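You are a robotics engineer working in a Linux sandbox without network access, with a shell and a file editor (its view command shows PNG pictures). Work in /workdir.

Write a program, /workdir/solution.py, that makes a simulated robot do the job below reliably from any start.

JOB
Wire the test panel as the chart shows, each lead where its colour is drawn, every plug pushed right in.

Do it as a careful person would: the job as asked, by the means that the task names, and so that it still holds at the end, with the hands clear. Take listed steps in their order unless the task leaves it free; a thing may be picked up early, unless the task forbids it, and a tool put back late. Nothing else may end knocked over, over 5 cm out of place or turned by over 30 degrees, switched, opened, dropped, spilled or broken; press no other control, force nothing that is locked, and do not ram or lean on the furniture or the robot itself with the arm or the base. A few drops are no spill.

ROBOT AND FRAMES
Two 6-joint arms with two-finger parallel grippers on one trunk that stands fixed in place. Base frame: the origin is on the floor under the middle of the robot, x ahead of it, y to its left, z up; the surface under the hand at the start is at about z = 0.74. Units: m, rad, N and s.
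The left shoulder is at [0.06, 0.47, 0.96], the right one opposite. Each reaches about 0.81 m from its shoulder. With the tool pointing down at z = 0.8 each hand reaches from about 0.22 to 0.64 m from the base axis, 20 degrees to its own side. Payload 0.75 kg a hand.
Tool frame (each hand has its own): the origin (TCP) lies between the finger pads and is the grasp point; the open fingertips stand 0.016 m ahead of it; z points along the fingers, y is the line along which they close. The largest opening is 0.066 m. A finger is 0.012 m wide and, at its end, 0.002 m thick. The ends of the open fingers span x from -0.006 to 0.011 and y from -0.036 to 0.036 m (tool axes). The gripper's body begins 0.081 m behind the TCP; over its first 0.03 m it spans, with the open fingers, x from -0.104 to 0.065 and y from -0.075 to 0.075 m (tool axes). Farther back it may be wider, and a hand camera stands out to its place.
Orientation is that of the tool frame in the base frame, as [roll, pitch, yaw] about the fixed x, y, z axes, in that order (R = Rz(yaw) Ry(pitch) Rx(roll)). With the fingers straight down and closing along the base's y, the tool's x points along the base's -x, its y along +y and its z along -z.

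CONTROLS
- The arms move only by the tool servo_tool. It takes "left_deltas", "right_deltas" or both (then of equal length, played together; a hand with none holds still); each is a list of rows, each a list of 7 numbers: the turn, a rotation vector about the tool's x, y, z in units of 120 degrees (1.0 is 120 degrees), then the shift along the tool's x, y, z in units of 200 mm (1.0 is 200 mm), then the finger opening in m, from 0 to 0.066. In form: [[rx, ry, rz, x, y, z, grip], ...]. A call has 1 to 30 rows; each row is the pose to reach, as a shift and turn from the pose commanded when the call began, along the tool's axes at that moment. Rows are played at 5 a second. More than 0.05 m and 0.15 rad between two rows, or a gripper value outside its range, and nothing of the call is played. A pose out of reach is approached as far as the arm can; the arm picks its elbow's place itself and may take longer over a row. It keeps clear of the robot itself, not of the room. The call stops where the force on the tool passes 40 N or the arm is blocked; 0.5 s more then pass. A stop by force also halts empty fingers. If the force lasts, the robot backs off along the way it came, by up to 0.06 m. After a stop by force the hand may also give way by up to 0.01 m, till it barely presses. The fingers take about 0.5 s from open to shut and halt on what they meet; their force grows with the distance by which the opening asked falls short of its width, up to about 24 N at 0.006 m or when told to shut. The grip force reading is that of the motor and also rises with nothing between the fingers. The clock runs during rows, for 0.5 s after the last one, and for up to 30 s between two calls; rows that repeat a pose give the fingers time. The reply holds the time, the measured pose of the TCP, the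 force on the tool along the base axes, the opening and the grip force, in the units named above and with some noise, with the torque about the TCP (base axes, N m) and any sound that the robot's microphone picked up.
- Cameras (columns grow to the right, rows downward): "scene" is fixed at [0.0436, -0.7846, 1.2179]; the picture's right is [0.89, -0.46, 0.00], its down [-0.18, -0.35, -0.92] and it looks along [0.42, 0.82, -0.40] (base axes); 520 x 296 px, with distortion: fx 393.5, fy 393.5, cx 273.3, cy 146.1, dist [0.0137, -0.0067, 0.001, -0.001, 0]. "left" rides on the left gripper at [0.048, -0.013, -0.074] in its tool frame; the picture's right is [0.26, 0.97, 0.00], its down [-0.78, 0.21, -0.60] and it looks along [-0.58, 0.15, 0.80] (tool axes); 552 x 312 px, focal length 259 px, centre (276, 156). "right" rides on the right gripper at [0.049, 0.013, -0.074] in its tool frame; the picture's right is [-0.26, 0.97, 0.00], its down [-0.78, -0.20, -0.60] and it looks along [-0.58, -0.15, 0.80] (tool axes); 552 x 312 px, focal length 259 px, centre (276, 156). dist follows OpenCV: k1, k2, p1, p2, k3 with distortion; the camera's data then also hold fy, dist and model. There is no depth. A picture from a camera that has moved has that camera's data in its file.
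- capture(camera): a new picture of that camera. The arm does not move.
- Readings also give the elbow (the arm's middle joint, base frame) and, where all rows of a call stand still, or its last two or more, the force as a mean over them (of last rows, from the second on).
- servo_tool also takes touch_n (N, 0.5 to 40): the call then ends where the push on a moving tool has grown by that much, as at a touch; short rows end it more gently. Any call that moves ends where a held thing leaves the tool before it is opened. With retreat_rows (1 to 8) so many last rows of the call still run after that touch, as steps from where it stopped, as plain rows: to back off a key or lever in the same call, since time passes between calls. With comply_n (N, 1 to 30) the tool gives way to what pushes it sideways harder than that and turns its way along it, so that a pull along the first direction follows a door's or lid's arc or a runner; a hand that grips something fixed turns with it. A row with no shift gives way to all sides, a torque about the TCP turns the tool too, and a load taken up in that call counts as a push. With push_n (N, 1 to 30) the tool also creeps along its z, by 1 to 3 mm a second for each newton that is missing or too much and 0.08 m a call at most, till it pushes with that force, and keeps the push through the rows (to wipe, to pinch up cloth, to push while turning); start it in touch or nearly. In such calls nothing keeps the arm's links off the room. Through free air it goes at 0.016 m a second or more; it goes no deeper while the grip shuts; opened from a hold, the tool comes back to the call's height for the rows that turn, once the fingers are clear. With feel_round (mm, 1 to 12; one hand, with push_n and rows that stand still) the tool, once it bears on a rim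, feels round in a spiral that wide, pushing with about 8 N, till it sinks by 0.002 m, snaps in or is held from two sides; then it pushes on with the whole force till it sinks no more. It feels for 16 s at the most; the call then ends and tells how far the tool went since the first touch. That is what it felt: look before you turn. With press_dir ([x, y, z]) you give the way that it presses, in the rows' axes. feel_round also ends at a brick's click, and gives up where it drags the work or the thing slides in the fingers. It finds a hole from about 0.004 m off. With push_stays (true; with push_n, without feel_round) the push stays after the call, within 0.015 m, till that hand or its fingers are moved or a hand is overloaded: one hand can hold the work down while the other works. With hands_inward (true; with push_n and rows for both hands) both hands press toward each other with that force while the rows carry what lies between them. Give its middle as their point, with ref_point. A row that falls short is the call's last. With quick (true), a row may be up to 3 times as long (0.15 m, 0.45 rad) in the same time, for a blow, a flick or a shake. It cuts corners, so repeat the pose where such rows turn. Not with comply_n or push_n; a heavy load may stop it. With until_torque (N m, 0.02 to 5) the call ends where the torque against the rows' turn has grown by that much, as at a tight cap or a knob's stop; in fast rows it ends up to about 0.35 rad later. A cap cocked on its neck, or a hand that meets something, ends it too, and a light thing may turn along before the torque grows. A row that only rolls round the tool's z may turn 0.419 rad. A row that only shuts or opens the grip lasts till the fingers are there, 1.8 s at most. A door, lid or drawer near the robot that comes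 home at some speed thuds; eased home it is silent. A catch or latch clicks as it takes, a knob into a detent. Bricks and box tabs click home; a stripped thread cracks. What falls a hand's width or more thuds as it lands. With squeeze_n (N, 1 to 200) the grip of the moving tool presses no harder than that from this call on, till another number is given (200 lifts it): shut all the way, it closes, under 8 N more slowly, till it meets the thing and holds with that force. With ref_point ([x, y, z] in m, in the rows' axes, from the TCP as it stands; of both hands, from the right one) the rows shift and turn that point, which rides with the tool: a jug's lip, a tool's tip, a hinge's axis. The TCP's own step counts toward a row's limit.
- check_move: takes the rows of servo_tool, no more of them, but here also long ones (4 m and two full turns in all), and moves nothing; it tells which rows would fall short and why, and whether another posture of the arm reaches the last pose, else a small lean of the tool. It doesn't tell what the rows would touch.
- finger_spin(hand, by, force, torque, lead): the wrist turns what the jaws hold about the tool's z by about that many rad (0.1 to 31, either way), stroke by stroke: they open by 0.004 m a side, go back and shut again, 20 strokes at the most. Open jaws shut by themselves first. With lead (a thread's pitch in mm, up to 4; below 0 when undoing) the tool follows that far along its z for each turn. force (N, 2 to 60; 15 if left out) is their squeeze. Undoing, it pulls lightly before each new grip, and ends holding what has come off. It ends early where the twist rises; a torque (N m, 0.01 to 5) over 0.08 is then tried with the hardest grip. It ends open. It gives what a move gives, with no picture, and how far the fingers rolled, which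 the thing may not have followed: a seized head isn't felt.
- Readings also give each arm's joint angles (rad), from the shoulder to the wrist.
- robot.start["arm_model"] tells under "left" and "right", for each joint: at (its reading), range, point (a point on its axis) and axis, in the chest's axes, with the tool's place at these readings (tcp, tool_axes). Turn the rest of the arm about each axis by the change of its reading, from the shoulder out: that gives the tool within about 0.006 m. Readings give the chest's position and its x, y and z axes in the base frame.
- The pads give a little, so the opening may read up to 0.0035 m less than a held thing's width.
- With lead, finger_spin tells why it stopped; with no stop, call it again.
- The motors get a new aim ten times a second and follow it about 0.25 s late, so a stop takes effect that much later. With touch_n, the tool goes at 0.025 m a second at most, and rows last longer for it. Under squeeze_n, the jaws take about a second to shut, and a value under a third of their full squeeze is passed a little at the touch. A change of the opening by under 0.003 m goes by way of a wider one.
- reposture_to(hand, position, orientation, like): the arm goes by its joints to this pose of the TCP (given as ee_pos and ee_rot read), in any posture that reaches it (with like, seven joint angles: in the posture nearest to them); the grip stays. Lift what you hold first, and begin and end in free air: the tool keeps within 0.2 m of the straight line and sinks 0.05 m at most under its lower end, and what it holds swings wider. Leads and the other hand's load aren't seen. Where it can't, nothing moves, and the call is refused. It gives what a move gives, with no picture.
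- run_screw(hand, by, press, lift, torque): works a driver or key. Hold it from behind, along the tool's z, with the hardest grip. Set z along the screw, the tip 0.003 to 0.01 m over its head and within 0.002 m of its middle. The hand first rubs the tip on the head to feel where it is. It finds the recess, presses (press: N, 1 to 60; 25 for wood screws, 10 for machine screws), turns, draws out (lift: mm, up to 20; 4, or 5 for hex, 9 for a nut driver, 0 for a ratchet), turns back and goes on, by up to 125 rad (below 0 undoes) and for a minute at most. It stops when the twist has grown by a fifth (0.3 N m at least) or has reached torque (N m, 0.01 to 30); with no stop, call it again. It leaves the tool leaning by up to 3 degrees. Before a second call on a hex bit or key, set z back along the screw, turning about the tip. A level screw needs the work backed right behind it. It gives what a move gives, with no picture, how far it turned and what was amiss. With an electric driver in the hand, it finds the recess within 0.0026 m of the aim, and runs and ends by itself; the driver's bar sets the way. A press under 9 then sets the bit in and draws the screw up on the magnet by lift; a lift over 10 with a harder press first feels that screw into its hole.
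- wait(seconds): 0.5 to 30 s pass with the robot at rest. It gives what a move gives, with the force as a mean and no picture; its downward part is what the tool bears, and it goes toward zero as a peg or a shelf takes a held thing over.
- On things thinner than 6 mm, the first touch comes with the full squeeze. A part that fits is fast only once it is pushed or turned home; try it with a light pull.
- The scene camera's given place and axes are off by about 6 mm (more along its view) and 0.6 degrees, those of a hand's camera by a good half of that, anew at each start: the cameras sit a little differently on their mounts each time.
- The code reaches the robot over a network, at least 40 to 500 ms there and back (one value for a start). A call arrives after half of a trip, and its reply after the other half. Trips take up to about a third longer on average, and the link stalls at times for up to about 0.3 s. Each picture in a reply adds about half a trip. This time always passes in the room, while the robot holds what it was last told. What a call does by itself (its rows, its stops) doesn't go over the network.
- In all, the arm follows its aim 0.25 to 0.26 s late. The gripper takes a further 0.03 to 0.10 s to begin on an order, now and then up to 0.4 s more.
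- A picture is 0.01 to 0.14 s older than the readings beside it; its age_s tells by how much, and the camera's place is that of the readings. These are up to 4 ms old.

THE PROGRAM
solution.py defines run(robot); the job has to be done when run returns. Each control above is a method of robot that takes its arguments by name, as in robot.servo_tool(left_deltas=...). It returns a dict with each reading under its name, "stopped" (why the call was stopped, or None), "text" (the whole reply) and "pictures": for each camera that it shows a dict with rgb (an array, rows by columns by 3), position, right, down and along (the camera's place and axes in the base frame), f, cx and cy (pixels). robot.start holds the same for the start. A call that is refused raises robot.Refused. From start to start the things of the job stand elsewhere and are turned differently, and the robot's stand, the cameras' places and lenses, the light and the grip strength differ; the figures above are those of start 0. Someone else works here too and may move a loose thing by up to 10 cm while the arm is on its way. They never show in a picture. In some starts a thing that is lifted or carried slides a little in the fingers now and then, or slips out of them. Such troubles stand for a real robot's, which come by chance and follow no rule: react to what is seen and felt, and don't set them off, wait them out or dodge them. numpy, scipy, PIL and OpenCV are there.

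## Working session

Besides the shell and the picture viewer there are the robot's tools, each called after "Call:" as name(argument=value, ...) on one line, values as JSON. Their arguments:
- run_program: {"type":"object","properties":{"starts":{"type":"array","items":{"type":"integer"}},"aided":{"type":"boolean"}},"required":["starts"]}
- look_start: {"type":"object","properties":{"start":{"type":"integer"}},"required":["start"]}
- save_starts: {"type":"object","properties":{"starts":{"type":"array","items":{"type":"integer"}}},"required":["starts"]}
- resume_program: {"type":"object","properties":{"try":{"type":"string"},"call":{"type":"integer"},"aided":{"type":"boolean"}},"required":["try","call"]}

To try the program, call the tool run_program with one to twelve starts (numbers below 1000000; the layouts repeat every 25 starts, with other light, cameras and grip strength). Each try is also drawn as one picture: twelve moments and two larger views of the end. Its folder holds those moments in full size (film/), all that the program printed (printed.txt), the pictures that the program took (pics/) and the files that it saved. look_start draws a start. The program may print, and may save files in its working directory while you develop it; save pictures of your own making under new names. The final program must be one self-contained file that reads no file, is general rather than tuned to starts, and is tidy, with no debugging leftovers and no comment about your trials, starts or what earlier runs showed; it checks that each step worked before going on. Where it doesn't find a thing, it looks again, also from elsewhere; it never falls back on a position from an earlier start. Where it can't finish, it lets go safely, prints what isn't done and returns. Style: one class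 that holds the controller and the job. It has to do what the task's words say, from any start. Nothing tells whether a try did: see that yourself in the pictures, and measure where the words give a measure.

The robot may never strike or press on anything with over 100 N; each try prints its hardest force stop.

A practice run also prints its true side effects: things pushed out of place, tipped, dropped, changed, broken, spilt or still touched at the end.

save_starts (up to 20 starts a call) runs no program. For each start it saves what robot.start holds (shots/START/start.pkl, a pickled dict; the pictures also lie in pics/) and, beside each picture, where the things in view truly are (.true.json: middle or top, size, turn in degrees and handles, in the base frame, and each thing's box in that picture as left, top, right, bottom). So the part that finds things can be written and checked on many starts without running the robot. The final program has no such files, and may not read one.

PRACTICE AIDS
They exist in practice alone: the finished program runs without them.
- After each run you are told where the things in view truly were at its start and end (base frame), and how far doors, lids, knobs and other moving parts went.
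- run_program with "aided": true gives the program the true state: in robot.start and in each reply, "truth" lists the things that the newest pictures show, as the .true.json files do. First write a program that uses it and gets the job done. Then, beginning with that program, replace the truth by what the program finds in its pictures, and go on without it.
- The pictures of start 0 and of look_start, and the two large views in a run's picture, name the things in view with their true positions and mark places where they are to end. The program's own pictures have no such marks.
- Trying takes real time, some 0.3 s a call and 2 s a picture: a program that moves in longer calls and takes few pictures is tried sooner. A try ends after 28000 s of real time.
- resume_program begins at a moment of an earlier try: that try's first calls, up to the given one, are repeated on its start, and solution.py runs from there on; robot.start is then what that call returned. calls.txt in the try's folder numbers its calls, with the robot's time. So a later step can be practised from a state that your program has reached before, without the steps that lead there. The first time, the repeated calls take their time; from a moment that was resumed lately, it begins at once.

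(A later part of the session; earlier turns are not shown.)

```bash
cd /workdir && sed -n 1000,1400p wiring.py
```

```text
                           for image in (view.smooth, like))
            tone = cv2.blur(tone, (5, 5))
            rows, columns = np.nonzero(tone > 0.35)
            if not len(rows):
                continue
            small = cv2.GaussianBlur(small, (0, 0), 0.8)
            spots = np.c_[columns, rows].astype(np.float32)
            angles = np.arange(12) * np.pi / 12
            strength = []
            for angle in angles:
                along, across = np.array([[np.cos(angle), np.sin(angle)], [-np.sin(angle), np.cos(angle)]])
                offsets = np.array([-3.5, 0, 3.5])[:, None, None] * along + np.array([-6, -2, 2, 6])[:, None] * across
                c = sample(small, spots[:, None, None] + offsets)
                gaps = c[:, :, [0, 0, 3, 3]] - c[:, :, [1, 2, 1, 2]]
                edge = np.sqrt(np.einsum("ijkl,ijkl->ijk", gaps, gaps).min(axis=2))
                strength.append((edge / (edge + 30)).mean(axis=1))
            merit = np.zeros(tone.shape, np.float32)
            merit[rows, columns] = np.max(strength, axis=0) * tone[rows, columns]
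            peaks = ((merit == cv2.dilate(merit, np.ones((7, 7)))) & (merit > 0.12))[rows, columns]
            bars += [(merit[rows[k], columns[k]], (spots[k] + 0.5) * width / 8 - 0.5,
                      angles[np.argmax([row[k] for row in strength])], width) for k in np.nonzero(peaks)[0]]
        return sorted(bars, key=lambda bar: -bar[0])

    def plug_merit(self, views, likes, middle, axis):
        """How well pictures bear out plugs of a colour, one number for each picture."""
        merits = []
        for view, like in zip(views, likes):
            aside = unit(np.cross(axis, view.position - middle))
            spots = np.array([(s, side) for s in (-0.009, 0, 0.009) for side in (-0.003, 0.003)]
                             + [(s - MIDDLE, 0) for s in (0.046, 0.05, 0.055, 0.004, 0.008, 0.011)])
            points = middle[:, None] + spots[:, :1] * axis[:, None] + spots[:, 1:] * aside[:, None]
            tone = sample(like, self.project(view, points))
            merit = tone[:, :6].mean(axis=1) * (self.outline_score(view, middle - MIDDLE * axis, axis)
                                                + 0.2 * (tone[:, 6:9] - tone[:, 9:]).mean(axis=1))
            merits.append(np.where(self.hidden(view, points[:, :6]).mean(axis=1) > 0.4, 0.15, merit))
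        return np.array(merits)

    def find_plugs(self, views, lead, near=None, within=None):
        """Finds a lead's plugs, lying loose or else near a place, in pictures from different places."""
        likes = [self.likeness(view, lead) * (view.fingers == 0) for view in views]
        floor = self.panel[2] - PANEL_HEIGHT
        taken = self.on_panel(SOCKETS[list(self.seated)] + [0, 0, MIDDLE - PIN])
        guesses = []
        for view, like in zip(views, likes):
            count = 0
            for _, uv, angle, width in self.find_bars(view, like):
                ray = self.rays(view, uv)
                middles = view.position + ray * (2 * RADIUS * view.f / width * np.arange(0.7, 1.5, 0.015))[:, None]
                local = (middles - self.panel[:3]) @ about_z(self.panel[3])
                low = np.where((np.abs(local[:, :2]) < FACE).all(axis=1), self.panel[2], floor - 0.012)
                keep = (middles[:, 2] > low) & (local[:, 2] < 0.08) & (local[:, 0] < 0.2)
                if near is not None:
                    keep = np.linalg.norm(middles - near, axis=1) < within
                keep &= (np.linalg.norm(middles[:, None] - taken, axis=2) > 0.009).all(axis=1)
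                middles = middles[keep]
                if not len(middles):
                    continue
                tones = sum(np.where(self.hidden(v, middles), 0.4, sample(tone, self.project(v, middles)))
                            for v, tone in zip(views, likes)) - 0.2 * np.abs(middles[:, 2] - floor - RADIUS)
                middles = middles[np.argsort(-tones)[:12]]
                along = self.rays(view, uv + [np.cos(angle), np.sin(angle)]) - ray
                along = unit(along - unit(ray) * (along @ unit(ray)))
                swings = np.radians(np.r_[-60:61:20, 120:241:20])[:, None]
                axes = np.cos(swings) * along + np.sin(swings) * unit(ray)
                axes = axes[axes[:, 2] > -0.5]
                middles, axes = np.repeat(middles, len(axes), axis=0), np.tile(axes, (len(middles), 1))
                merits = self.plug_merit(views, likes, middles, axes).mean(axis=0)
                guesses.append((merits.max(), middles[merits.argmax()], axes[merits.argmax()]))
                count += 1
                if count == 12:
                    break
        plugs = []
        for _, middle, axis in sorted(guesses, key=lambda guess: -guess[0])[:8]:
            trials = [self.refine_plug(views, likes, middle, way * axis, 0.004, 0.2) for way in (1, -1)]
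            plugs.append(max(trials, key=lambda plug: plug.merit))
        found = []
        for plug in sorted(plugs, key=lambda plug: -plug.merit):
            if (np.linalg.norm(plug.middle - taken, axis=1) > 0.009).all() \
                    and all(np.linalg.norm(plug.middle - other.middle) > 0.011 for other in found):
                found.append(plug)
        return found

    def refine_plug(self, views, likes, middle, axis, shift, swing):
        """Searches round a guessed plug, then fits it to the edges."""
        random = np.random.default_rng(0)
        for scale in (1, 0.5):
            middles = middle + scale * shift * random.normal(size=(120, 3)) * (np.arange(120) > 0)[:, None] / 2
            axes = unit(axis + scale * swing * random.normal(size=(120, 3)) * (np.arange(120) > 0)[:, None] / 2)
            best = self.plug_merit(views, likes, middles, axes).mean(axis=0).argmax()
            middle, axis = middles[best], axes[best]
        return self.fitted(views, likes, middle, axis, [shift] * 3 + [swing] * 3)

    def fitted(self, views, likes, middle, axis, spreads):
        """A guessed plug fitted to the pictures that show it, with its merit."""
        showing = [view for view in views if not self.hidden(view, middle)] or views
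        plug = self.fit_plug(showing, middle - MIDDLE * axis, axis, np.diag(spreads) ** 2)
        plug.merits = self.plug_merit(views, likes, plug.middle[None], plug.axis[None])[:, 0]
        plug.merit = plug.merits.mean()
        return plug

    def laid_flat(self, views, likes, plug):
        """Lays a plug that was seen close to the mat or the face flat, unless the pictures speak against that."""
        floor = self.floor(plug.middle)
        rise = floor + RADIUS - plug.middle[2]
        if abs(rise) > 0.008:
            return plug
        sight = unit(plug.middle - views[plug.merits.argmax()].position)
        axis = unit(plug.axis - sight * plug.axis[2] / sight[2])
        flat = max((self.fitted(views, likes, plug.middle + sight * rise / sight[2] + slide * axis, axis,
                                [0.002, 0.002, 0.0002, 0.04, 0.04, 0.002])
                    for slide in (0, -0.002, 0.002, -0.005, 0.005)),
                   key=lambda other: other.merit + other.support.mean())
        sunk = max(floor + 0.001 - plug.middle[2] + 0.025 * abs(plug.axis[2]), 0)
        self.note("flat", 1000 * rise, plug.axis[2], plug.merit, plug.support, flat.merit, flat.support)
        return flat if flat.merit > plug.merit - (0.2 if abs(rise) < 0.003 else 0.05) - 50 * sunk else plug

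    def trace_cable(self, views, lead, place):
        """The course of a cable that hangs down toward a place."""
        grid = np.arange(-0.08, 0.0801, 0.002)
        points = place + np.stack(np.meshgrid(np.arange(0.15, -0.03, -0.005), grid, grid, indexing="ij")[::-1], axis=-1)
        merits = []
        for view in views:
            ridge = np.linalg.norm(view.smooth - cv2.medianBlur(view.smooth.astype(np.uint8), 21), axis=2)
            ridge = cv2.GaussianBlur(ridge / (ridge + 25) * (0.1 + self.likeness(view, lead)), (0, 0), 1.3)
            uv = self.project(view, points)
            merits.append(sample(np.where(view.fingers > 0, np.float32(0.15), ridge), uv) * self.inside(view, uv))
        merits = np.mean(merits, axis=0) + np.min(merits, axis=0)
        steps = np.array(list(product(range(-2, 3), repeat=2)))
        total, choices = merits[0], []
        for merit in merits[1:]:
            padded = np.pad(total, 2, constant_values=-9)
            ways = np.array([padded[2 + a:len(grid) + 2 + a, 2 + b:len(grid) + 2 + b] - 0.05 * (a * a + b * b)
                             for a, b in steps])
            choices.append(ways.argmax(axis=0))
            total = ways.max(axis=0) + merit
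        cells = [np.unravel_index(total.argmax(), total.shape)]
        for choice in choices[::-1]:
            cells.insert(0, tuple(cells[0] + steps[choice[cells[0]]]))
        return np.array([level[cell] for level, cell in zip(points, cells)])

    def find_hanging(self, views, lead, place):
        """Finds the plug at the end of a hanging cable, and where the cable passes 0.1 m above it."""
        course = self.trace_cable(views, lead, place)
        likes = [self.likeness(view, lead) * (view.fingers == 0) for view in views]
        axes = np.array([UP] + [about_z(azimuth) @ about_y(tilt) @ UP for tilt in (0.3, 0.6, 0.9, 1.2)
                                for azimuth in np.arange(12) * np.pi / 6])
        rears = course[course[:, 2] < place[2] + 0.08]
        middles, axes = (rears[:, None] - (PLUG - MIDDLE) * axes).reshape(-1, 3), np.tile(axes, (len(rears), 1))
        merits = self.plug_merit(views, likes, middles, axes).mean(axis=0) + 0.1 * axes[:, 2]
        plugs = [self.refine_plug(views, likes, middles[(merits * (axes[:, 2] == 1)).argmax()], UP, 0.005, 0.08)]
        for _ in range(4):
            best = merits.argmax()
            plugs.append(self.refine_plug(views, likes, middles[best], axes[best], 0.005, 0.25))
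            merits[np.linalg.norm(middles - middles[best], axis=1) < 0.008] = 0
        plug = max(plugs, key=lambda plug: plug.merit + 2 * plug.support.mean() - 0.5 * np.arccos(plug.axis[2]))
        plug.cable = course[np.abs(course[:, 2] - plug.middle[2] - 0.123).argmin()]
        return plug

    def views_of(self, target, hand=None):
        """Yields pictures of a place, each from a direction unlike those before."""
        arm = self.take_turn(hand or ("left" if target[1] > 0 else "right"))
        arm.grip = OPEN
        offset, mounting = self.camera_mount(arm)
        options, sights = [], []
        for azimuth in range(-120, 121, 20):
            for tilt in (-30, -15, 0, 15):
                axes = leaning(azimuth, tilt)
                sight = axes @ mounting @ unit(np.array([0, -0.12, 1]))
                distance = max(0.23, (self.panel[2] + 0.165 - target[2]) / -sight[2])
                position = target - distance * sight - axes @ offset
                q = self.easy_posture(arm, position, axes)
                if q is not None and self.room(position, axes, OPEN)[0] > 0.02:
                    behind = self.behind_panel(target - distance * sight, target - 0.01 * UP)
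                    cost = 4 * distance + 2 * behind + 0.3 * self.strain(q)
                    options.append(SimpleNamespace(q=q, sight=sight, cost=cost))
        while options:
            best = min(options, key=lambda option: option.cost + 0.25 * np.abs(option.q - arm.q).max() + sum(
                4 * max(0.5 - np.linalg.norm(option.sight - sight), 0) for sight in sights))
            options = [option for option in options if option is not best]
            sights.append(best.sight)
            self.travel({arm.name: best.q})
            yield self.look(arm)

    def stations(self):
        """Places on the mat round the panel, the likeliest for a plug first."""
        spots = [(-0.15, 0), (-0.12, 0.22), (0.06, 0.22), (0.06, -0.22), (-0.12, -0.22),
                 (0, 0.07), (0, -0.07), (-0.15, 0.11), (-0.15, -0.11), (-0.03, 0.33), (-0.03, -0.33)]
        heights = [0 if (np.abs(spot) < FACE).all() else -PANEL_HEIGHT for spot in spots]
        return list(self.on_panel(np.c_[spots, heights] + RADIUS * UP))

    def take_stock(self):
        """Notes roughly where each lead lies."""
        merits = {lead.sockets: 0.3 for lead in self.leads}
        for station in self.stations()[:5]:
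            views = list(islice(self.views_of(station), 2))
            for lead in self.leads:
                plugs = self.find_plugs(views, lead) if views else []
                self.note("stock", lead.sockets, [(p.middle.round(3).tolist(), float(round(p.merit, 2))) for p in plugs[:3] if p.merit > 0.2])
                if plugs and plugs[0].merit > merits[lead.sockets]:
                    merits[lead.sockets], lead.place = plugs[0].merit, plugs[0].middle

    def locate(self, lead):
        """Finds a lead's loose plugs where they should be, or else anywhere round the panel."""
        places = self.stations()
        if lead.place is not None:
            places = [lead.place] + sorted(places, key=lambda place: np.linalg.norm(place - lead.place))
        for place in places:
            views = []
            for view in islice(self.views_of(place), 3 if place is lead.place else 2):
                views.append(view)
                if len(views) < 2:
                    continue
                plugs = self.find_plugs(views, lead)
                self.note("found", [(p.middle.round(3).tolist(), p.axis.round(2).tolist(), p.merits.round(2).tolist()) for p in plugs[:3]])
                plugs = [plug for plug in plugs if plug.merit > max(0.4, 0.6 * plugs[0].merit)]
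                if plugs:
                    lead.place, likes = plugs[0].middle, [self.likeness(view, lead) for view in views]
                    return [self.laid_flat(views, likes, plug) for plug in plugs[:2]], views
        raise Trouble("a plug was not found")

    # ------------------------------------------------------------------- planning

    def hand_points(self, opening):
        finger = self.skins[0] + [0, opening / 2, 0]
        return np.vstack([finger, finger * [1, -1, 1], self.skins[1]])

    def hand_tree(self, position, axes, opening, held=None):
        points = self.hand_points(opening)
        if held:
            points = np.vstack([points, held.tip + np.arange(0, 0.08, 0.01)[:, None] * held.axis])
        return cKDTree(position + points @ axes.T)

    def gap(self, tree, position, axes, opening):
        """The distance, up to 0.06 m, of a hand from the points of the other."""
        points = position + self.hand_points(opening)[::2] @ axes.T
        return min(tree.query(points, distance_upper_bound=0.06)[0].min(), 0.06)

    def room(self, position, axes, opening):
        """The hand's room from solid things, and how far it intrudes where cables rise."""
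        points = self.hand_points(opening)
        margin = np.interp(points[:, 2], [-0.08, 0.016], [0.003, 0.0])
        points = position + points @ axes.T
        x, y, z = ((points - self.panel[:3]) @ about_z(self.panel[3])).T
        u, v, _ = ((points - self.chart[:3]) @ about_z(self.chart[3])).T
        beyond = np.array([np.abs(x) - FACE[0], np.abs(y) - FACE[1], z])
        gaps = [z + PANEL_HEIGHT + 0.001,
                np.linalg.norm(np.maximum(beyond, 0), axis=0) + np.minimum(beyond.max(axis=0), 0),
                np.max([0.9 * (CHART[0] + 0.45 * z - u), np.abs(v) - CHART[1], z - CHART[2]], axis=0)]
        crowding = 0
        for number in self.seated:
            away = np.hypot(x - SOCKETS[number, 0], y - SOCKETS[number, 1])
            gaps.append(np.hypot(away, np.maximum(z - PLUG + PIN + 0.003, 0)) - RADIUS)
            crowding += np.max(np.clip(1 - away / 0.035, 0, 1) * np.clip((0.085 - z) / 0.04, 0, 1))
        return (np.min(gaps, axis=0) - margin).min(), crowding

    def easy_posture(self, arm, position, axes):
        """The posture for a pose with the wrist bent forward, clear of its limits and the trunk; or None."""
        wrist = position - arm.hand * axes[:, 2] - arm.shoulder
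        if np.hypot(wrist[0], wrist[2] + 0.11) < 0.14:
            return None
        return next((q for q in self.postures(arm, position, axes, 0.15) if q[4] > 0.22), None)

    @staticmethod
    def strain(q):
        """A cost for postures near the end of the reach or with a nearly straight wrist."""
        return 3 * max(0.9 - q[2], 0) + 3 * max(0.45 - q[4], 0) + 0.1 * abs(q[3]) + 0.05 * abs(q[5])

    @staticmethod
    def facing(arm, position, tilt, swivel=0):
        """Tool axes with the fingers leaning away from the shoulder, or by a swivel more across."""
        away = position - arm.shoulder
        return leaning(np.degrees(np.arctan2(away[1], away[0])) - arm.side * swivel, tilt)

    @staticmethod
    def grasped(angle):
        """A plug in the tool frame, its pin turned from the fingers toward the camera by an angle."""
        axis = -np.array([np.sin(np.radians(angle)), 0, np.cos(np.radians(angle))])
        return SimpleNamespace(tip=PINCH - MIDDLE * axis, axis=axis)

    @staticmethod
    def angle_of(held):
        return np.degrees(np.arctan2(-held.axis[0], -held.axis[2]))

    @staticmethod
    def upright(held, azimuth):
        """Tool axes that make a held plug vertical, with the fingers leaning toward an azimuth."""
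        ahead = unit(UP - held.axis * held.axis[2])
        return about_z(np.radians(azimuth)) @ np.array([ahead, np.cross(held.axis, ahead), held.axis])

    @staticmethod
    def placed(held, position, axes):
        """A held plug in the base frame."""
        tip, axis = position + axes @ held.tip, axes @ held.axis
        return SimpleNamespace(tip=tip, axis=axis, middle=tip + MIDDLE * axis, rear=tip + PLUG * axis)

    def over(self, held, number, azimuth, height):
        """The pose that holds a plug upright with its tip at a height over a socket."""
        axes = self.upright(held, azimuth)
        return self.on_panel(SOCKETS[number]) + height * UP - axes @ held.tip, axes

    def way_in(self, arm, held, number, chance=0.0):
        """The cost and azimuth of the best way to put a held plug into a socket."""
        ways = [(np.inf, None)]
        if not USABLE[0] < self.angle_of(held) < USABLE[1] or abs((PINCH - held.tip) @ held.axis - 0.031) > 0.011:
            return ways[0]
        for azimuth in range(-120, 121, 5):
            position, axes = self.over(held, number, azimuth, -PIN)
            low = self.easy_posture(arm, position - 0.008 * UP, axes)
            if low is None or self.easy_posture(arm, position + 0.05 * UP, axes) is None:
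                continue
            room, crowding = self.room(position + 0.002 * UP, axes, CLEAR)
            if room > -0.004:
                ways.append((self.strain(low) + 0.7 * crowding + 200 * max(0.002 - room, 0)
                             + abs(azimuth + 35 * arm.side) / 150 + chance * self.random.random(), azimuth))
        return min(ways, key=lambda way: way[0])

    def share_out(self, lead):
        """Decides which hand fills which socket of a lead."""
        costs = {(hand, number): self.way_in(self.arms[hand], self.grasped(45), number)[0]
                 + 6 * max(-self.arms[hand].side * SOCKETS[number, 1] - 0.02, 0) for hand in HANDS for number in lead.sockets}
        hands = min(product(HANDS, repeat=2), key=lambda hands: 1.5 * (hands[0] == hands[1]) + sum(
            min(costs[pair], 50) for pair in zip(hands, lead.sockets)))
        lead.hands = dict(zip(lead.sockets, hands))
        self.note("share", lead.hands, {k: round(float(v), 1) for k, v in costs.items()})

    def duties(self, arm, lead):
        """The free sockets of a lead that an arm is to fill."""
        return [number for number, hand in lead.hands.items() if hand == arm.name and number not in self.seated]

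    def choices(self, arm, lead, angles):
        """Holds by which an arm may take a plug, each with the cost of going on from it."""
        holds, numbers = [self.grasped(angle) for angle in angles], self.duties(arm, lead)
        return [(arm, held, min([4] + [self.way_in(arm, held, number)[0] for number in numbers])
                 + abs(angle - 44) / 45) for held, angle in zip(holds, angles)]

    @staticmethod
    def cable_room(arm, plug, position, axes):
        """How far the cable of a hanging plug passes in front of the motor, or on its inner side."""
        x, y, z = axes.T @ (plug.cable - position) - PINCH
        front = z * np.sin(np.radians(GRAZING)) - x * np.cos(np.radians(GRAZING))
        aside = -arm.side * y - 0.026
        return np.hypot(max(front, 0), max(aside, 0)) + min(max(front, aside), 0)

    def best_grasp(self, plug, choices, tree=None, chance=0.0, like=None):
        """The best way to take a plug, among choices of an arm, a hold and a cost.

        If the plug hangs from the other hand, the tree holds that hand's points.
        """
        grasps, hanging = [SimpleNamespace(cost=np.inf)], tree is not None
        across = unit(np.cross(plug.axis, [1, 0.02, 0.03] if abs(plug.axis[2]) > 0.7 else UP))
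        for (arm, held, cost), slant, roll in product(choices, (0, -0.2, 0.2, -0.4, 0.4) if hanging else (0,),
                                                      np.radians(range(0, 360, 10))):
            axis, opening = unit(held.axis + [0, slant, 0]), AROUND + 0.015 * abs(slant)
            inner, outer = unit(UP - axis * axis[2]), turn(roll * plug.axis) @ across
            axes = np.array([plug.axis, outer, np.cross(plug.axis, outer)]).T @ [axis, inner, np.cross(axis, inner)]
            position, ahead = plug.middle - axes @ PINCH, axes[:, 2]
            retreat = -ahead if hanging else unit(UP - ahead)
            q = self.easy_posture(arm, position, axes) if ahead[2] < 0.3 else None
            if q is None or self.easy_posture(arm, position + APPROACH * retreat, axes) is None:
                continue
            room, crowding = self.room(position + 0.002 * UP, axes, opening)
            if room < -0.002:
                continue
            total = (cost + self.strain(q) + 0.5 * crowding + 500 * max(0.001 - room, 0) + 3 * axes[2, 1] ** 2
                     + 1.5 * slant ** 2 + chance * self.random.random())
            if hanging:
                total += (2 * max(0.3 - ahead[0], 0) + 60 * max(0.025 - self.cable_room(arm, plug, position, axes), 0)
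                          + 60 * max(0.05 - self.gap(tree, position - 0.012 * ahead, axes, opening), 0)
                          - 2.2 * axes[2, 1] ** 2 + (0 if like is None else 1.5 - np.trace(axes.T @ like) / 2))
            grasps.append(SimpleNamespace(cost=total, arm=arm, plug=plug, axis=axis, axes=axes,
                                          position=position, retreat=retreat, opening=opening))
        return min(grasps, key=lambda grasp: grasp.cost)

    def lookout(self, arm, number, pose):
        """A posture from which an arm sees a socket from the side while the other, at a pose, fills it."""
        worker, socket = self.other(arm), self.on_panel(SOCKETS[number])
        tree = self.hand_tree(pose[0], pose[1], CLEAR)
        first = unit((socket - pose[0] - pose[1] @ worker.mount[0])[:2])
        offset, mounting = self.camera_mount(arm)
        plugs = self.on_panel(SOCKETS[list(self.seated)])
        options = []
        free = np.array([[-0.42, -0.43, 1], [0.42, -0.43, 1]] if arm.held else [[0, -0.25, 1]])
        for azimuth, tilt, ray, distance in product(range(-130, 131, 10), (10, 20, 30, 40, 50), unit(free),
                                                    (0.2, 0.24, 0.28)):
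            axes = leaning(azimuth, tilt)
            sight = axes @ mounting @ ray
            position = socket - distance * sight - axes @ offset
            q = self.easy_posture(arm, position, axes)
            if q is None or position[2] < socket[2] + 0.075:
                continue
            if arm.held and np.linalg.norm(self.placed(arm.held, position, axes).rear - socket
                                           - (PLUG - PIN) * UP) > SPAN:
                continue
            line = socket + 0.015 * UP - np.linspace(0.02, 0.12, 21)[:, None] * sight
            blocked = (np.linalg.norm((line[:, None] - plugs)[..., :2], axis=2) < 0.012) \
                & (line[:, 2:] < socket[2] + 0.05)
            options.append((self.strain(q) + 2.5 * (first @ unit(sight[:2])) ** 2 + 5 * distance
                            + 0.7 * blocked.any() + 80 * max(0.012 - tree.query(line)[0].min(), 0)
                            + 8 * max(socket[2] + ABOVE - position[2], 0), q, position, axes))
        for _, q, position, axes in sorted(options, key=lambda option: option[0]):
            if self.room(position, axes, arm.grip)[0] > 0.02 and all(
```

```bash
cd /workdir && sed -n 1400,1730p wiring.py
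```

```text
            if self.room(position, axes, arm.grip)[0] > 0.02 and all(
                    self.gap(tree, position - rise * UP, axes, arm.grip) > 0.035 for rise in (0, 0.04, -0.03)):
                return q
        raise Trouble("there is no room for both hands")

    def within_reach(self, arm, position, axes):
        """The posture for a pose, or for the nearest one toward the shoulder."""
        for share in np.arange(0, 0.6, 0.015):
            q = self.easy_posture(arm, position + share * (arm.shoulder - position) * [1, 1, 0], axes)
            if q is not None:
                return q
        raise Trouble(f"the {arm.name} arm cannot reach {np.round(position, 3)}")

    def shifted(self, arm, q, height, aside=0.0):
        """A posture like a given one, raised to a height and drawn toward the shoulder as need be."""
        position, axes = self.tool_at(arm, q)
        position = np.r_[position[0], position[1] + arm.side * aside, max(position[2], height)]
        for share in np.arange(0, 0.6, 0.015):
            for other in self.postures(arm, position + share * (arm.shoulder - position) * [1, 1, 0], axes, 0.03):
                if other[4] * q[4] > 0 and np.abs(other - q).max() < 2:
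                    return other
        return q

    def blend(self, arm, first, last, count):
        """Postures that turn the wrist's joints evenly while the TCP keeps to a straight line."""
        start, end = self.forward(arm, first)[0], self.forward(arm, last)[0]
        path = []
        for share in np.arange(1, count) / count:
            q = first + share * (last - first)
            for _ in range(3):
                here = self.forward(arm, q)[0]
                jacobian = np.array([self.forward(arm, q + d)[0] - here for d in 1e-4 * np.eye(6)[:3]]).T / 1e-4
                q[:3] += np.linalg.solve(jacobian.T @ jacobian + 0.001 * np.eye(3),
                                         jacobian.T @ (start + share * (end - start) - here))
                q[2] = max(q[2], 0.5)
            path.append(q)
        return path + [last]

    def route(self, stops):
        """Paths through equally many postures for each hand given, which the hands reach together."""
        arms = [self.arms[hand] for hand in stops]
        paths = {hand: [] for hand in stops}
        firsts = [arm.q for arm in arms]
        for lasts in zip(*stops.values()):
            way = max(max(np.abs(b - a).max() / 0.11,
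                          np.linalg.norm(self.forward(arm, b)[0] - self.forward(arm, a)[0]) / 0.03)
                      for arm, a, b in zip(arms, firsts, lasts))
            if way > 0.1 or not paths[arms[0].name]:
                for arm, a, b in zip(arms, firsts, lasts):
                    paths[arm.name] += self.blend(arm, a, b, int(way) + 1)
                firsts = lasts
        return paths

    def clearance(self, paths):
        """The least room that the hands have on paths, from things high up and from each other."""
        least = 0.06
        for k in range(len(next(iter(paths.values())))):
            poses = [(*self.tool_at(arm, paths[arm.name][k] if arm.name in paths else arm.q), arm.grip)
                     for arm in self.arms.values()]
            least = min([least, self.gap(self.hand_tree(*poses[0]), *poses[1]) - 0.01]
                        + [self.room(*pose)[0] for pose in poses if pose[0][2] > self.panel[2] + 0.1])
        return least

    def travel(self, goals, height=ABOVE):
        """Takes hands up, across at a height over the panel's face, and down to postures."""
        tries = []
        for rise, aside in ((0, 0), (0.03, 0), (0, 0.025), (0.03, 0.04), (0.07, 0), (0.12, 0.02)):
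            level = self.panel[2] + height + rise
            paths = self.route({hand: [self.shifted(self.arms[hand], q, level, aside)
                                       for q in (self.arms[hand].q, goal)] + [goal]
                                for hand, goal in goals.items()})
            tries.append((self.clearance(paths), paths))
            if tries[-1][0] > 0.012:
                break
        for hand in goals:
            self.arms[hand].drift = np.zeros(6)
        self.follow(max(tries, key=lambda trial: trial[0])[1])

    # ------------------------------------------------------------------- grasping

    def holds(self, arm):
        """Tells by the fingers' opening whether an arm still has its plug."""
        if not 0.007 < self.reply[arm.name + "_width"] < 0.0135:
            arm.held = None
        return arm.held is not None

    def hold_tone(self, view, tips, axes, colour):
        """How much of the barrel of plugs, placed in the tool frame, has a colour in a picture."""
        aside = unit(np.cross(axes, view.position - tips))
        spots = np.array(list(product(np.linspace(PIN + 0.002, BARREL - 0.002, 6), (-0.003, 0, 0.003))))
        points = tips[:, None] + spots[:, :1] * axes[:, None] + spots[:, 1:] * aside[:, None]
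        pixels = sample(view.smooth, self.project(view, points)) / view.arm.white
        return np.exp(-(self.colour_gap(pixels, colour, 0.15) / 0.13) ** 2).mean(axis=1)

    def fit_hold(self, view, held, swing, slide, depth):
        """The hold that best fits a picture, among those swung, slid and set deeper from a given one."""
        shares = np.array(list(product(*(np.linspace(-1, 1, count) for count in (7, 25, 5)))))
        angles = np.radians(self.angle_of(held) + swing * shares[:, 0])
        axes = -np.c_[np.sin(angles), 0 * angles, np.cos(angles)]
        along = (PINCH - held.tip) @ held.axis
        tips = (held.tip + along * held.axis + (slide * shares[:, 1:2] - along) * axes
                + depth * shares[:, 2:] * np.cross(axes, [0, 1, 0]))
        local, colour = self.hand_view(view), view.arm.colour
        best = (self.outline_score(local, tips, axes, 1.0) + 0.4 * self.hold_tone(local, tips, axes, colour)
                - 0.02 * np.abs(shares).sum(axis=1)).argmax()
        fit = self.fit_plug([local], tips[best], axes[best], np.diag([0.001, 0.0004, 0.001, 0.035, 0.015, 0.035]) ** 2)
        fit.tone = self.hold_tone(local, fit.tip[None], fit.axis[None], colour)[0]
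        fit.merit = fit.support[0] + 0.4 * fit.tone
        return fit

    def check_hold(self, arm, view, doubt=False):
        """Measures how the plug sits between the fingers, if it is in doubt or has shifted."""
        if not self.holds(arm):
            raise Trouble("a plug is not between the fingers")
        held, local = arm.held, self.hand_view(view)

        def shift(first, second):
            rows = [self.project(local, plug.tip + np.array([[0], [PIN], [BARREL]]) * plug.axis)[:, 1]
                    for plug in (first, second)]
            return np.abs(rows[0] - rows[1]).max()

        fits = [self.fit_hold(view, held, 2, 0.001, 0.0005)]
        if fits[0].merit < 0.85:
            fits.append(self.fit_hold(view, held, 9, 0.006, 0.002))
        if fits[-1].merit < 0.8:
            fits += [self.fit_hold(view, self.grasped(angle), 12, 0.014, 0.004) for angle in range(15, 166, 25)]
        best = max(fits, key=lambda fit: fit.merit - 0.07 * (fit is not fits[0]))
        fit = min((fit for fit in fits if shift(fit, best) < 3), key=lambda fit: -fit.axis @ held.axis)
        self.note("hold", arm.name, 1000 * fit.tip, self.angle_of(fit), fit.support, fit.tone, "was", 1000 * held.tip, self.angle_of(held), fits[0].merit, shift(fit, held))
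        if fit.support[0] > 0.2 and fit.tone > 0.5 and (doubt or shift(fit, held) > 3):
            arm.held = fit

    def sight_again(self, plug, lead, views):
        """Finds a plug again in the first of some pictures; the others help if it has not moved."""
        view, likes = views[0], [self.likeness(view, lead) for view in views]
        seen = self.refine_plug(views, likes, plug.middle, plug.axis, 0.004, 0.06)
        seen = self.fitted([view], likes[:1], seen.middle, seen.axis, [0.002] * 3 + [0.03] * 3)
        sight = unit(seen.middle - view.position)
        if seen.support[0] < 0.55:
            moved = max((self.refine_plug([view], likes[:1], seen.middle + way * sight, seen.axis, 0.006, 0.08)
                         for way in (-0.008, 0, 0.008, 0.016, 0.024)), key=lambda other: other.merit)
            if moved.merit > seen.merit + 0.05 and moved.support[0] > seen.support[0] + 0.1:
                seen = moved
        if seen.merit < 0.25:
            raise Trouble("a plug is not where it was seen")
        return self.laid_flat([view], likes[:1], seen)

    def take(self, grasp, plug, lead):
        """Grasps a plug just seen from a few centimetres off, looking at it again on the way."""
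        arm, axes = grasp.arm, grasp.axes
        floor = self.floor(plug.middle)
        lying = plug.middle[2] < floor + 0.025
        for distance, tolerance in ((0.015, 0), (0, 0), (0, 0.002), (0, 0.003), (0, 0.004)):
            before = plug
            if not distance:
                plug = self.sight_again(plug, lead, [self.look(arm)])
            turned = turn(np.cross(axes @ grasp.axis, plug.axis)) @ axes
            if distance and self.easy_posture(arm, plug.middle - turned @ PINCH, turned) is not None and self.room(
                    plug.middle - turned @ PINCH + 0.002 * UP, turned, grasp.opening)[0] > 0.0005:
                axes = turned
            goal = plug.middle - axes @ PINCH
            goal[2] += max(0, floor + 0.0003 - (goal + axes @ (FINGER[2] * [1, 0, 1]))[2])
            position, now = self.tool(arm)
            miss = now.T @ (goal + axes @ PINCH - position) - PINCH
            self.note("plug", plug.middle, plug.axis, plug.support, plug.merit, 1000 * (plug.middle - before.middle), "miss", 1000 * miss)
            if np.linalg.norm(miss * [1, 0.4, 1]) < tolerance * (1 + 0.8 * lying):
                break
            self.line(arm, goal + distance * grasp.retreat, axes, speed=0.05,
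                      push=0 if lying and not distance else None)
        else:
            raise Trouble("the fingers did not get round a plug")
        axis = unit(now.T @ plug.axis * [1, 0, 1])
        self.shut(arm, SimpleNamespace(tip=now.T @ (plug.middle - position) * [1, 0, 1] - MIDDLE * axis, axis=axis), lead)

    def shut(self, arm, held, lead):
        """Closes the fingers on a plug."""
        try:
            self.set_grip(arm, 0.0)
        except Trouble:
            self.set_grip(arm, 0.0)
        arm.held, arm.colour = held, lead.colour
        if not self.holds(arm):
            raise Trouble("the fingers missed a plug")

    def let_go(self, arm, opening=CLEAR):
        """Relaxes the arm, opens the fingers a little and draws them back."""
        self.line(arm, self.tool(arm)[0] + 0.001 * UP, push=0)
        self.set_grip(arm, opening)
        arm.held = None
        position, axes = self.tool(arm)
        self.line(arm, position + 0.045 * unit(0.4 * UP - axes[:, 2]), speed=0.08)

    def pick_up(self, lead):
        """Takes a plug that lies loose."""
        plugs, views = self.locate(lead)
        choices = [choice for arm in self.arms.values()
                   for choice in self.choices(arm, lead, (48, 55, 65, 78, 90, 105))]
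        for _ in range(3):
            grasp = min((self.best_grasp(plug, choices, chance=0.5 * lead.mishaps) for plug in plugs),
                        key=lambda grasp: grasp.cost - (grasp.cost < np.inf and 3 * grasp.plug.merit))
            if grasp.cost == np.inf:
                raise Trouble("a plug lies where no hand can take it")
            self.note("pick", lead.sockets, grasp.arm.name, grasp.cost, self.angle_of(grasp), grasp.axes[:, 2])
            arm = self.take_turn(grasp.arm.name)
            arm.grip = grasp.opening
            self.travel({arm.name: self.easy_posture(arm, grasp.position + APPROACH * grasp.retreat, grasp.axes)})
            views = [self.look(arm)] + views
            plugs = [self.sight_again(grasp.plug, lead, views)]
            if plugs[0].axis @ grasp.plug.axis > 0.975:
                break
        self.take(grasp, plugs[0], lead)
        self.line(arm, self.tool(arm)[0] + 0.03 * UP)
        self.check_hold(arm, self.look(arm), True)

    def resting_places(self, arm, lead):
        """Yields ways to lay a held plug on the face or the mat: cost, pose, posture, and the plug as it would lie."""
        other, plugs = self.other(arm), self.on_panel(SOCKETS[list(self.seated)])
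        anchors = [self.on_panel(SOCKETS[number]) + (PLUG - PIN) * UP for number in lead.sockets if number in self.seated]
        if other.held:
            anchors.append(self.placed(other.held, *self.tool(other)).rear)
        for x, y in product((-0.155, -0.13, -0.056, -0.028), np.arange(-0.171, 0.18, 0.038)):
            spot = self.on_panel(np.array([x, y, 0]))
            spot[2] = self.floor(spot)
            for tilt, azimuth in product((0, 15, 30, 45), range(0, 360, 20)):
                axes = self.facing(arm, spot, tilt) @ about_z(np.radians(azimuth))
                axis = axes @ arm.held.axis
                level = unit(axis * [1, 1, 0])
                ends = spot + np.array([[-0.01], [0.03], [0.06]]) * level
                if not -0.2 < axis[2] < 0.8 or any(self.floor(end + aside) != spot[2] for end in ends for aside in
                                                   0.015 * np.array([[1, 1, 0], [1, -1, 0], [-1, 1, 0], [-1, -1, 0]])):
                    continue
                position = spot + 0.004 * UP - axes @ arm.held.tip
                position[2] = max(position[2], spot[2] + 0.02)
                q = self.easy_posture(arm, position, axes)
                if q is None or any(np.linalg.norm(anchor - ends[2]) > 0.2 for anchor in anchors):
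                    continue
                cost = (self.strain(q) + 1.5 * max(axis[2], 0) + 0.1 * abs(q[5] - arm.q[5])
                        + sum(0.7 - 0.7 * unit(anchor - ends[2]) @ level for anchor in anchors)
                        + 40 * np.maximum(0.05 - np.linalg.norm((plugs[:, None] - ends)[..., :2], axis=2), 0).sum())
                yield cost, (position, axes), q, SimpleNamespace(middle=spot + RADIUS * UP + MIDDLE * level, axis=level)

    def lay_down(self, arm, lead):
        """Lays the held plug where the hand that is to go on with it can take it."""
        other = self.other(arm)
        choices = self.choices(other if self.duties(other, lead) and not other.held else arm, lead, (48, 55))
        options = []
        for cost, pose, q, plug in sorted(self.resting_places(arm, lead), key=lambda place: place[0]):
            if len(options) < 80 and self.room(*pose, AROUND)[0] > 0.002:
                options.append((cost + min(self.best_grasp(plug, choices).cost, 8)
                                + 0.3 * lead.mishaps * self.random.random(), pose, q, plug))
        if not options:
            raise Trouble("there is no place to lay a plug down")
        cost, (position, axes), q, plug = min(options, key=lambda option: option[0])
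        self.note("lay", arm.name, cost, plug.middle, plug.axis, axes[:, 2], axes @ arm.held.axis, len(options))
        self.come_level()
        if not other.held:
            self.take_turn(arm.name)
        self.travel({arm.name: self.shifted(arm, q, position[2] + 0.03)}, 0.1)
        self.look(arm)
        self.line(arm, position, axes, speed=0.05, push=0)
        self.let_go(arm, AROUND)
        lead.place = plug.middle

    def meeting_place(self):
        """Where a plug hangs for a hand to take it: in front of the panel, in reach of both."""
        return np.array([np.clip(self.panel[0] - FACE[0] - 0.04, 0.32, 0.35), 0, self.panel[2] + 0.16])

    def held_at(self, arm, position, tilt):
        """A posture at a place with the fingers leaning away from the shoulder, by about a tilt."""
        for change in (0, -8, -16, -24, -32):
            q = self.easy_posture(arm, position, self.facing(arm, position, tilt + change))
            if q is not None:
                return q
        return self.within_reach(arm, position, self.facing(arm, position, 30))

    def beside(self, arm):
        """A posture next to the meeting place."""
        return self.held_at(arm, self.meeting_place() + [0, 0.07 * arm.side, 0.03], 45)

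    def come_level(self):
        """Brings hands that are one over the other side by side, swinging the cable clear of the lower one."""
        low, high = sorted(self.arms.values(), key=lambda arm: self.tool(arm)[0][2])
        (bottom, facing), (top, axes) = self.tool(low), self.tool(high)
        if top[2] < bottom[2] + 0.15:
            return
        ahead, length = unit(facing[:, 2] * [1, 1, 0]), np.linalg.norm(top - bottom)
        tries = []
        for back, aside in ((0.05, 0.15), (0.04, 0.17), (0.06, 0.12)):
            lows = [self.within_reach(low, bottom - back * ahead, facing)] * 2 + [self.beside(low)]
            places = [top[:2], top[:2] + [0, 0.08 * high.side],
                      self.tool_at(low, lows[2])[0][:2] + [0.03, aside * high.side]]
            highs = []
            for place, q in zip(places, lows):
                anchor = self.tool_at(low, q)[0]
                height = np.sqrt(max(length ** 2 - np.sum((place - anchor[:2]) ** 2), 0))
                highs.append(self.within_reach(high, np.r_[place, anchor[2] + height], axes))
            tries.append(self.route({high.name: highs + [self.beside(high)], low.name: lows + lows[-1:]}))
        self.follow(max(tries, key=lambda paths: min(self.clearance(paths), 0.01)))

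    def hang(self, arm, shake):
        """Lifts a lead by one plug till the other hangs at the meeting place, the cable on the inner side."""
        other, place = self.other(arm), self.meeting_place()
        top = self.held_at(arm, place + [0.015, 0.03 * arm.side, 0.248], 55)
        top[5] = -0.6
        if other.held:
            self.come_level()
            self.travel({each.name: self.beside(each) for each in (arm, other)})
            self.follow(self.route({
                arm.name: [self.shifted(arm, arm.q, place[2] + 0.19), top],
                other.name: [self.shifted(other, other.q, 0), self.held_at(other, place - 0.012 * UP, 45)]}))
            self.let_go(other)
        else:
            if other.side * self.tool(other)[0][1] < 0.15:
                self.park(other)
            here = self.tool(arm)[0]
            down = self.held_at(arm, np.r_[min(here[0], 0.45), here[1], self.panel[2] + 0.26], 12)
            spun = np.r_[down[:5], -1.3]
            down[5] = np.clip(arm.q[5] + arm.q[3], *(arm.limits[:, 5] + [0.15, -0.15]))
            high = self.held_at(arm, self.tool_at(arm, down)[0] + 0.12 * UP, 55)
            high[5] = -2.6 if shake else top[5]
            self.follow(self.route({arm.name: [self.shifted(arm, arm.q, self.panel[2] + ABOVE), down, spun, high, top]}))

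    def views_near(self, grasp, tree):
        """Yields pictures of a plug in the air, taken a little way back from a planned grasp."""
        arm, target = grasp.arm, grasp.plug.middle
        offset, mounting = self.camera_mount(arm)
        wanted = unit(target - grasp.position - grasp.axes @ offset)
        options, sights = [], []
        for azimuth, tilt in product(range(-130, 131, 10), (15, 30, 45)):
            axes = leaning(azimuth, tilt)
            sight = axes @ mounting @ unit(np.array([0, -0.15, 1]))
```

```bash
cd /workdir && sed -n 1730,2030p wiring.py
```

```text
            sight = axes @ mounting @ unit(np.array([0, -0.15, 1]))
            position = target - 0.2 * sight - axes @ offset
            q = self.easy_posture(arm, position, axes)
            if q is not None and self.room(position, axes, OPEN)[0] > 0.03 \
                    and self.gap(tree, position, axes, OPEN) > 0.025:
                options.append((np.linalg.norm(sight - wanted) + 0.5 * self.strain(q) - tilt / 100, q, sight))
        arm.grip = OPEN
        for _, q, sight in sorted(options, key=lambda option: option[0]):
            if all(np.linalg.norm(unit(sight[:2]) - unit(other[:2])) > 0.4 for other in sights):
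                self.travel({arm.name: q}, 0 if sights else ABOVE)
                sights.append(sight)
                yield self.look(arm)

    def take_hanging(self, holder, lead):
        """Has the other hand find and take the plug that hangs below an arm."""
        arm, place = self.other(holder), self.meeting_place()
        choices = self.choices(arm, lead, (40, 45, 50, 70, 90, 110))
        tree = self.hand_tree(*self.tool(holder), 2 * RADIUS, holder.held)
        plug = SimpleNamespace(middle=place, axis=UP, cable=place + 0.125 * UP)
        grasp = self.best_grasp(plug, choices[:3], tree, 0.3 * lead.mishaps)
        views = []
        for view, merit in zip(self.views_near(grasp, tree), (None, 0.55, 0.45, 0.4)):
            views.append(view)
            if merit:
                plug = self.find_hanging(views, lead, place)
                self.note("in air", plug.middle, plug.axis, plug.merits, plug.support, "cable", 1000 * (plug.cable - plug.middle))
                if plug.merit > merit and plug.support.mean() > 0.6 * merit:
                    break
        else:
            raise Trouble("a plug was not seen in the air")
        grasp = self.best_grasp(plug, choices, tree, 0.1 * lead.mishaps, grasp.axes)
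        if grasp.cost == np.inf:
            raise Trouble("a plug hangs where the other hand cannot take it")
        self.note("air grasp", arm.name, grasp.cost, self.angle_of(grasp), grasp.axis[1], grasp.axes[:, 2], self.cable_room(arm, grasp.plug, grasp.position, grasp.axes))
        arm.grip, arm.drift = grasp.opening, np.zeros(6)
        stops = [self.easy_posture(arm, grasp.position + (APPROACH + back * np.array([1, 1, 0])) * grasp.retreat,
                                   grasp.axes) for back in (0.05, 0.025, 0)]
        self.follow(self.route({arm.name: [q for q in stops if q is not None]}))
        self.take(grasp, self.sight_again(plug, lead, [self.look(arm)] + views), lead)
        self.check_hold(arm, self.look(arm), True)

    def unplug(self, lead, number):
        """Pulls a plug out again, so as to get at the other end of its lead."""
        arm, held = self.take_turn(lead.hands[number]), self.grasped(45)
        del self.seated[number]
        azimuth = self.way_in(arm, held, number, 0.2 * lead.mishaps)[1]
        self.seated[number] = lead
        if azimuth is None:
            raise Trouble("a plug cannot be reached")
        arm.grip = CLEAR
        position, axes = self.over(held, number, azimuth, -PIN)
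        self.travel({arm.name: self.within_reach(arm, position + APPROACH * unit(0.4 * UP - axes[:, 2]), axes)})
        self.draw_out(arm, held, number, azimuth)

    def draw_out(self, arm, held, number, azimuth):
        """Grasps a seated plug from a few centimetres off and pulls it out of its socket."""
        position, axes = self.over(held, number, azimuth, -PIN)
        for back in (0.015, 0, 0):
            self.look(arm)
            self.line(arm, position - back * axes[:, 2], axes, speed=0.05)
        try:
            self.shut(arm, held, self.seated[number])
            self.check_hold(arm, self.look(arm), True)
            for pull in (6, 12):
                self.line(arm, self.tool(arm)[0] + 0.022 * UP, speed=0.03, push=-pull)
                self.check_hold(arm, self.look(arm), True)
                if self.tip_from(arm, number)[2] > -0.002:
                    del self.seated[number]
                    return
            raise Trouble("a plug did not come out")
        except Trouble:
            self.let_go(arm)
            raise

    # ------------------------------------------------------------------ inserting

    def measure_hold(self, arm):
        """Measures how the plug sits between the fingers with both cameras."""
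        views = [self.look(arm), self.look(self.other(arm))]
        self.check_hold(arm, views[0])
        if self.holds(views[1].arm):
            self.check_hold(views[1].arm, views[1])
        if not all(view.fixed for view in views):
            return self.note("no stereo", [view.fixed for view in views])
        position, axes = self.tool(arm)
        plug = self.placed(arm.held, position, axes)
        for _ in range(2):
            plug = self.fit_plug(views, plug.tip, plug.axis, np.diag([0.002] * 3 + [0.06] * 3) ** 2)
        held = SimpleNamespace(tip=axes.T @ (plug.tip - position), axis=axes.T @ plug.axis)
        self.note("stereo", 1000 * held.tip, self.angle_of(held), plug.support, "moved", 1000 * (held.tip - arm.held.tip))
        if plug.support.min() > 0.12:
            arm.held = held

    def tip_from(self, arm, number):
        return self.placed(arm.held, *self.tool(arm)).tip - self.on_panel(SOCKETS[number])

    def dip(self, arm, number, azimuth):
        """Lines the pin up with a socket and lowers it by the shoulder alone; tells if it went in."""
        slope = self.jacobian(arm, arm.q, arm.held.tip)[:3, 1]
        height = self.tip_from(arm, number)[2]
        for tolerance in np.linspace(0.0005, 0.0014, 7):
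            height = 0.009 if height < 0.0025 else min(height - 0.001, 0.007)
            position, axes = self.over(arm.held, number, azimuth, 0)
            self.line(arm, position + slope * height / slope[2], axes, speed=0.05)
            tip = self.tip_from(arm, number)
            height, miss = tip[2], np.linalg.norm(tip - slope * tip[2] / slope[2])
            if miss < tolerance and height < 0.0085:
                break
        self.note("hover", 1000 * tip, 1000 * miss, 1000 * tolerance)
        return self.sink(arm, number)

    def sink(self, arm, number):
        """Lowers the pin by the shoulder alone; tells if it went into the socket."""
        slope = self.jacobian(arm, arm.q, arm.held.tip)[2, 1]
        change = np.array([0, -(self.tip_from(arm, number)[2] + 0.007) / slope, 0, 0, 0, 0])
        self.follow({arm.name: [arm.q + share * change for share in (0.33, 0.66, 1)]}, hold=2, push=0)
        self.note("dip", 1000 * self.tip_from(arm, number), self.reply[arm.name + "_ft_force"])
        return self.tip_from(arm, number)[2] < -0.003

    def rub(self, arm, number, azimuth, radius):
        """Slides the pin's tip round on the face, pressing lightly; tells if it fell into the socket."""
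        position, axes = self.over(arm.held, number, azimuth, -0.002)
        shares = np.linspace(0.08, 1, 24)
        spiral = radius * np.sqrt(shares) * np.exp(4j * np.pi * shares)
        self.follow({arm.name: [self.posture(arm, position + [z.real, z.imag, 0], axes)
                                for z in np.r_[spiral, spiral[-1] / 2, 0]]}, push=1.6)
        self.note("rub", 1000 * self.tip_from(arm, number), self.reply[arm.name + "_ft_force"])
        return self.sink(arm, number)

    def push_home(self, arm, number, azimuth):
        """Pushes a plug whose pin is in the socket's mouth; tells if it snapped in or else stands a pull."""
        snaps = self.snaps
        for depth, push in ((0.011, 0), (0.014, 3), (0.016, 7), (0.016, 11), (0.016, 14)):
            self.line(arm, *self.over(arm.held, number, azimuth, -depth), speed=0.02, push=push)
            if self.snaps == snaps and push != 3:
                self.check_hold(arm, self.look(arm))
            tip = self.tip_from(arm, number)
            self.note("push", push, 1000 * tip, self.reply[arm.name + "_ft_force"])
            if self.snaps > snaps and push > 10:
                return True
            if self.snaps == snaps and (tip[2] > (-0.005 if push else -0.0035) or np.linalg.norm(tip[:2]) > 0.005):
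                return False
        if tip[2] > -0.0135:
            return False
        self.line(arm, self.tool(arm)[0] + 0.002 * UP, speed=0.02, push=-6)
        self.check_hold(arm, self.look(arm))
        self.note("pull", 1000 * self.tip_from(arm, number), self.reply[arm.name + "_ft_force"])
        fast = self.tip_from(arm, number)[2] < -0.0125
        if fast:
            self.line(arm, *self.over(arm.held, number, azimuth, -0.016), speed=0.02, push=9)
        return fast

    def stand_off(self, view, lead, number):
        """How far a close picture shows a plug standing out of its socket."""
        rises = np.arange(-0.002, 0.016, 0.00025)
        tips = self.on_panel(SOCKETS[number]) + (rises - PIN)[:, None] * UP
        along, end, like = OUTLINE[:, 0], OUTLINE[:, 3], self.likeness(view, lead)
        uv, normals, weights = self.outline(view, tips, np.tile(UP, (len(rises), 1)))
        weights *= (along >= PIN) * np.where((end != 0) | (along > BARREL), 1, 0.3) * (sample(view.fingers, uv) == 0)
        step = np.linalg.norm(sample(view.smooth, uv + normals) - sample(view.smooth, uv - normals), axis=-1)
        own = sample(like, uv - 2 * normals) - 0.5 * sample(like, uv + 2 * normals)
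        scores = (weights * step / (step + 25) * (0.6 + own)).sum(axis=-1) - 100 * np.abs(rises)
        self.note("SEAT", number, view.fixed, 1000 * rises[scores.argmax()], scores.max(), scores[6:11].max())
        return rises[scores.argmax()] if view.fixed else 0

    def insert(self, arm, lead, number):
        """Guides the held plug into a socket, with the other hand's camera looking on, and lets go."""
        other = self.other(arm)
        azimuth = self.way_in(arm, arm.held, number, 0.2 * lead.mishaps)[1]
        if not other.held:
            other.grip = OPEN
        goals = {arm.name: self.within_reach(arm, *self.over(arm.held, number, azimuth, 0.03)),
                 other.name: self.lookout(other, number, self.over(arm.held, number, azimuth, 0))}
        self.note("insert", number, arm.name, azimuth)
        self.come_level()
        self.travel(goals)
        planned = arm.held
        self.check_hold(arm, self.look(arm), True)
        for attempt in range(5):
            if abs(self.angle_of(arm.held) - self.angle_of(planned)) > 5 \
                    and self.room(*self.over(arm.held, number, azimuth, -PIN), CLEAR)[0] < -0.006:
                raise Trouble("a plug has swung in the fingers")
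            self.line(arm, *self.over(arm.held, number, azimuth, 0.012), speed=0.06, push=0 if attempt else None)
            self.measure_hold(arm)
            entered = self.dip(arm, number, azimuth) or self.rub(arm, number, azimuth, 0.0022 + 0.0003 * attempt)
            if entered and self.push_home(arm, number, azimuth):
                self.seated[number], held = lead, arm.held
                self.let_go(arm)
                if lead.mishaps < 4 and all(self.stand_off(self.look(arm), lead, number) > 0.0016 for _ in range(2)):
                    self.draw_out(arm, held, number, azimuth)
                    raise Trouble("a plug did not go right in")
                return
            self.line(arm, self.tool(arm)[0] + (0.008 - self.tip_from(arm, number)[2]) * UP, speed=0.05, push=0)
        lead.awkward = arm.held
        raise Trouble("a plug did not go into its socket")

    # ------------------------------------------------------------------------ job

    def advance(self, lead):
        """Does the next step toward connecting a lead."""
        done = [number for number in lead.sockets if number in self.seated]
        holders = [arm for arm in self.arms.values() if self.holds(arm)]
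        jobs = [(number, arm) for arm in holders for number in self.duties(arm, lead)
                if arm.held is not lead.awkward and self.way_in(arm, arm.held, number)[0] < np.inf]
        if done and not holders and lead.searches >= 2:
            self.unplug(lead, done[0])
            lead.searches = 0
        elif not holders:
            lead.searches += bool(done)
            self.pick_up(lead)
        elif len(done + holders) < 2 or not (done or jobs):
            holder = min(holders, key=lambda arm: len(self.duties(arm, lead)))
            self.hang(holder, lead.mishaps > 0)
            self.take_hanging(holder, lead)
        elif jobs:
            number, arm = max(jobs, key=lambda job: SOCKETS[job[0], 0])
            self.insert(arm, lead, number)
        else:
            self.lay_down(holders[0], lead)

    def recover(self):
        """Opens the hands that hold nothing and lifts those that are low."""
        for arm in self.arms.values():
            try:
                if not self.holds(arm) and arm.grip < CLEAR:
                    self.set_grip(arm, CLEAR)
                position, axes = self.tool(arm)
                if position[2] < self.panel[2] + 0.06 or not arm.held:
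                    way = UP if arm.held else UP * (position[2] < self.panel[2] + 0.06) - axes[:, 2]
                    self.line(arm, position + 0.05 * unit(way), push=0)
            except Trouble as trouble:
                self.note(trouble)

    def connect(self, lead):
        """Seats both plugs of a lead, taking up the work again after a mishap."""
        self.share_out(lead)
        lead.mishaps, lead.searches, lead.awkward = 0, 0, None
        for _ in range(30):
            if all(number in self.seated for number in lead.sockets) or lead.mishaps > 8:
                return
            try:
                self.advance(lead)
            except Trouble as trouble:
                self.note("TROUBLE", trouble)
                lead.mishaps += 1
                self.recover()
            self.mark(lead.sockets)

    def put_down(self, lead):
        """Lays down what the hands still hold of a lead, and opens them."""
        for arm in self.arms.values():
            try:
                if self.holds(arm):
                    self.lay_down(arm, lead)
            except Trouble as trouble:
                self.note(trouble)
        for arm in self.arms.values():
            if arm.grip < CLEAR:
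                self.set_grip(arm, CLEAR)
                arm.held = None

    def inspect(self):
        """Looks over the panel, and strikes out the plugs that are not in their sockets."""
        seated, self.seated = self.seated, {}
        views = []
        try:
            for spot in ((0, 0.06, 0), (0, -0.06, 0)):
                self.seated = seated
                views += [view for view in islice(self.views_of(self.on_panel(np.array(spot))), 2) if view.fixed]
            self.seated = {}
            bare = [self.match_marks(view, 3)[0] for view in views]
        finally:
            self.seated = seated
        for number, lead in list(seated.items()):
            socket = self.on_panel(SOCKETS[number])
            merits = self.plug_merit(views, [self.likeness(view, lead) for view in views],
                                     socket[None] + (MIDDLE - PIN) * UP, UP[None]).ravel()
            empty = [(np.linalg.norm(marks - socket, axis=1) < 0.001).any() for marks in bare]
            self.note("inspect", number, merits, empty)
            if any(empty) and merits.max() < 0.45:
                del seated[number]

    def order(self, lead):
        """Sorts leads from the far row to the near one, short ones first, and those in front before those aside."""
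        first, second = SOCKETS[list(lead.sockets)]
        return (-max(first[0], second[0]), round(np.linalg.norm(first - second), 1),
                1 if lead.place is None else abs(lead.place[1] - self.panel[1]))

    def wire(self):
        """Does the whole job."""
        self.survey()
        self.read_chart()
        self.take_stock()
        self.leads.sort(key=self.order)
        for _ in range(3):
            for lead in self.leads:
                self.connect(lead)
                self.put_down(lead)
            self.inspect()
            if len(self.seated) == len(SOCKETS):
                return
```

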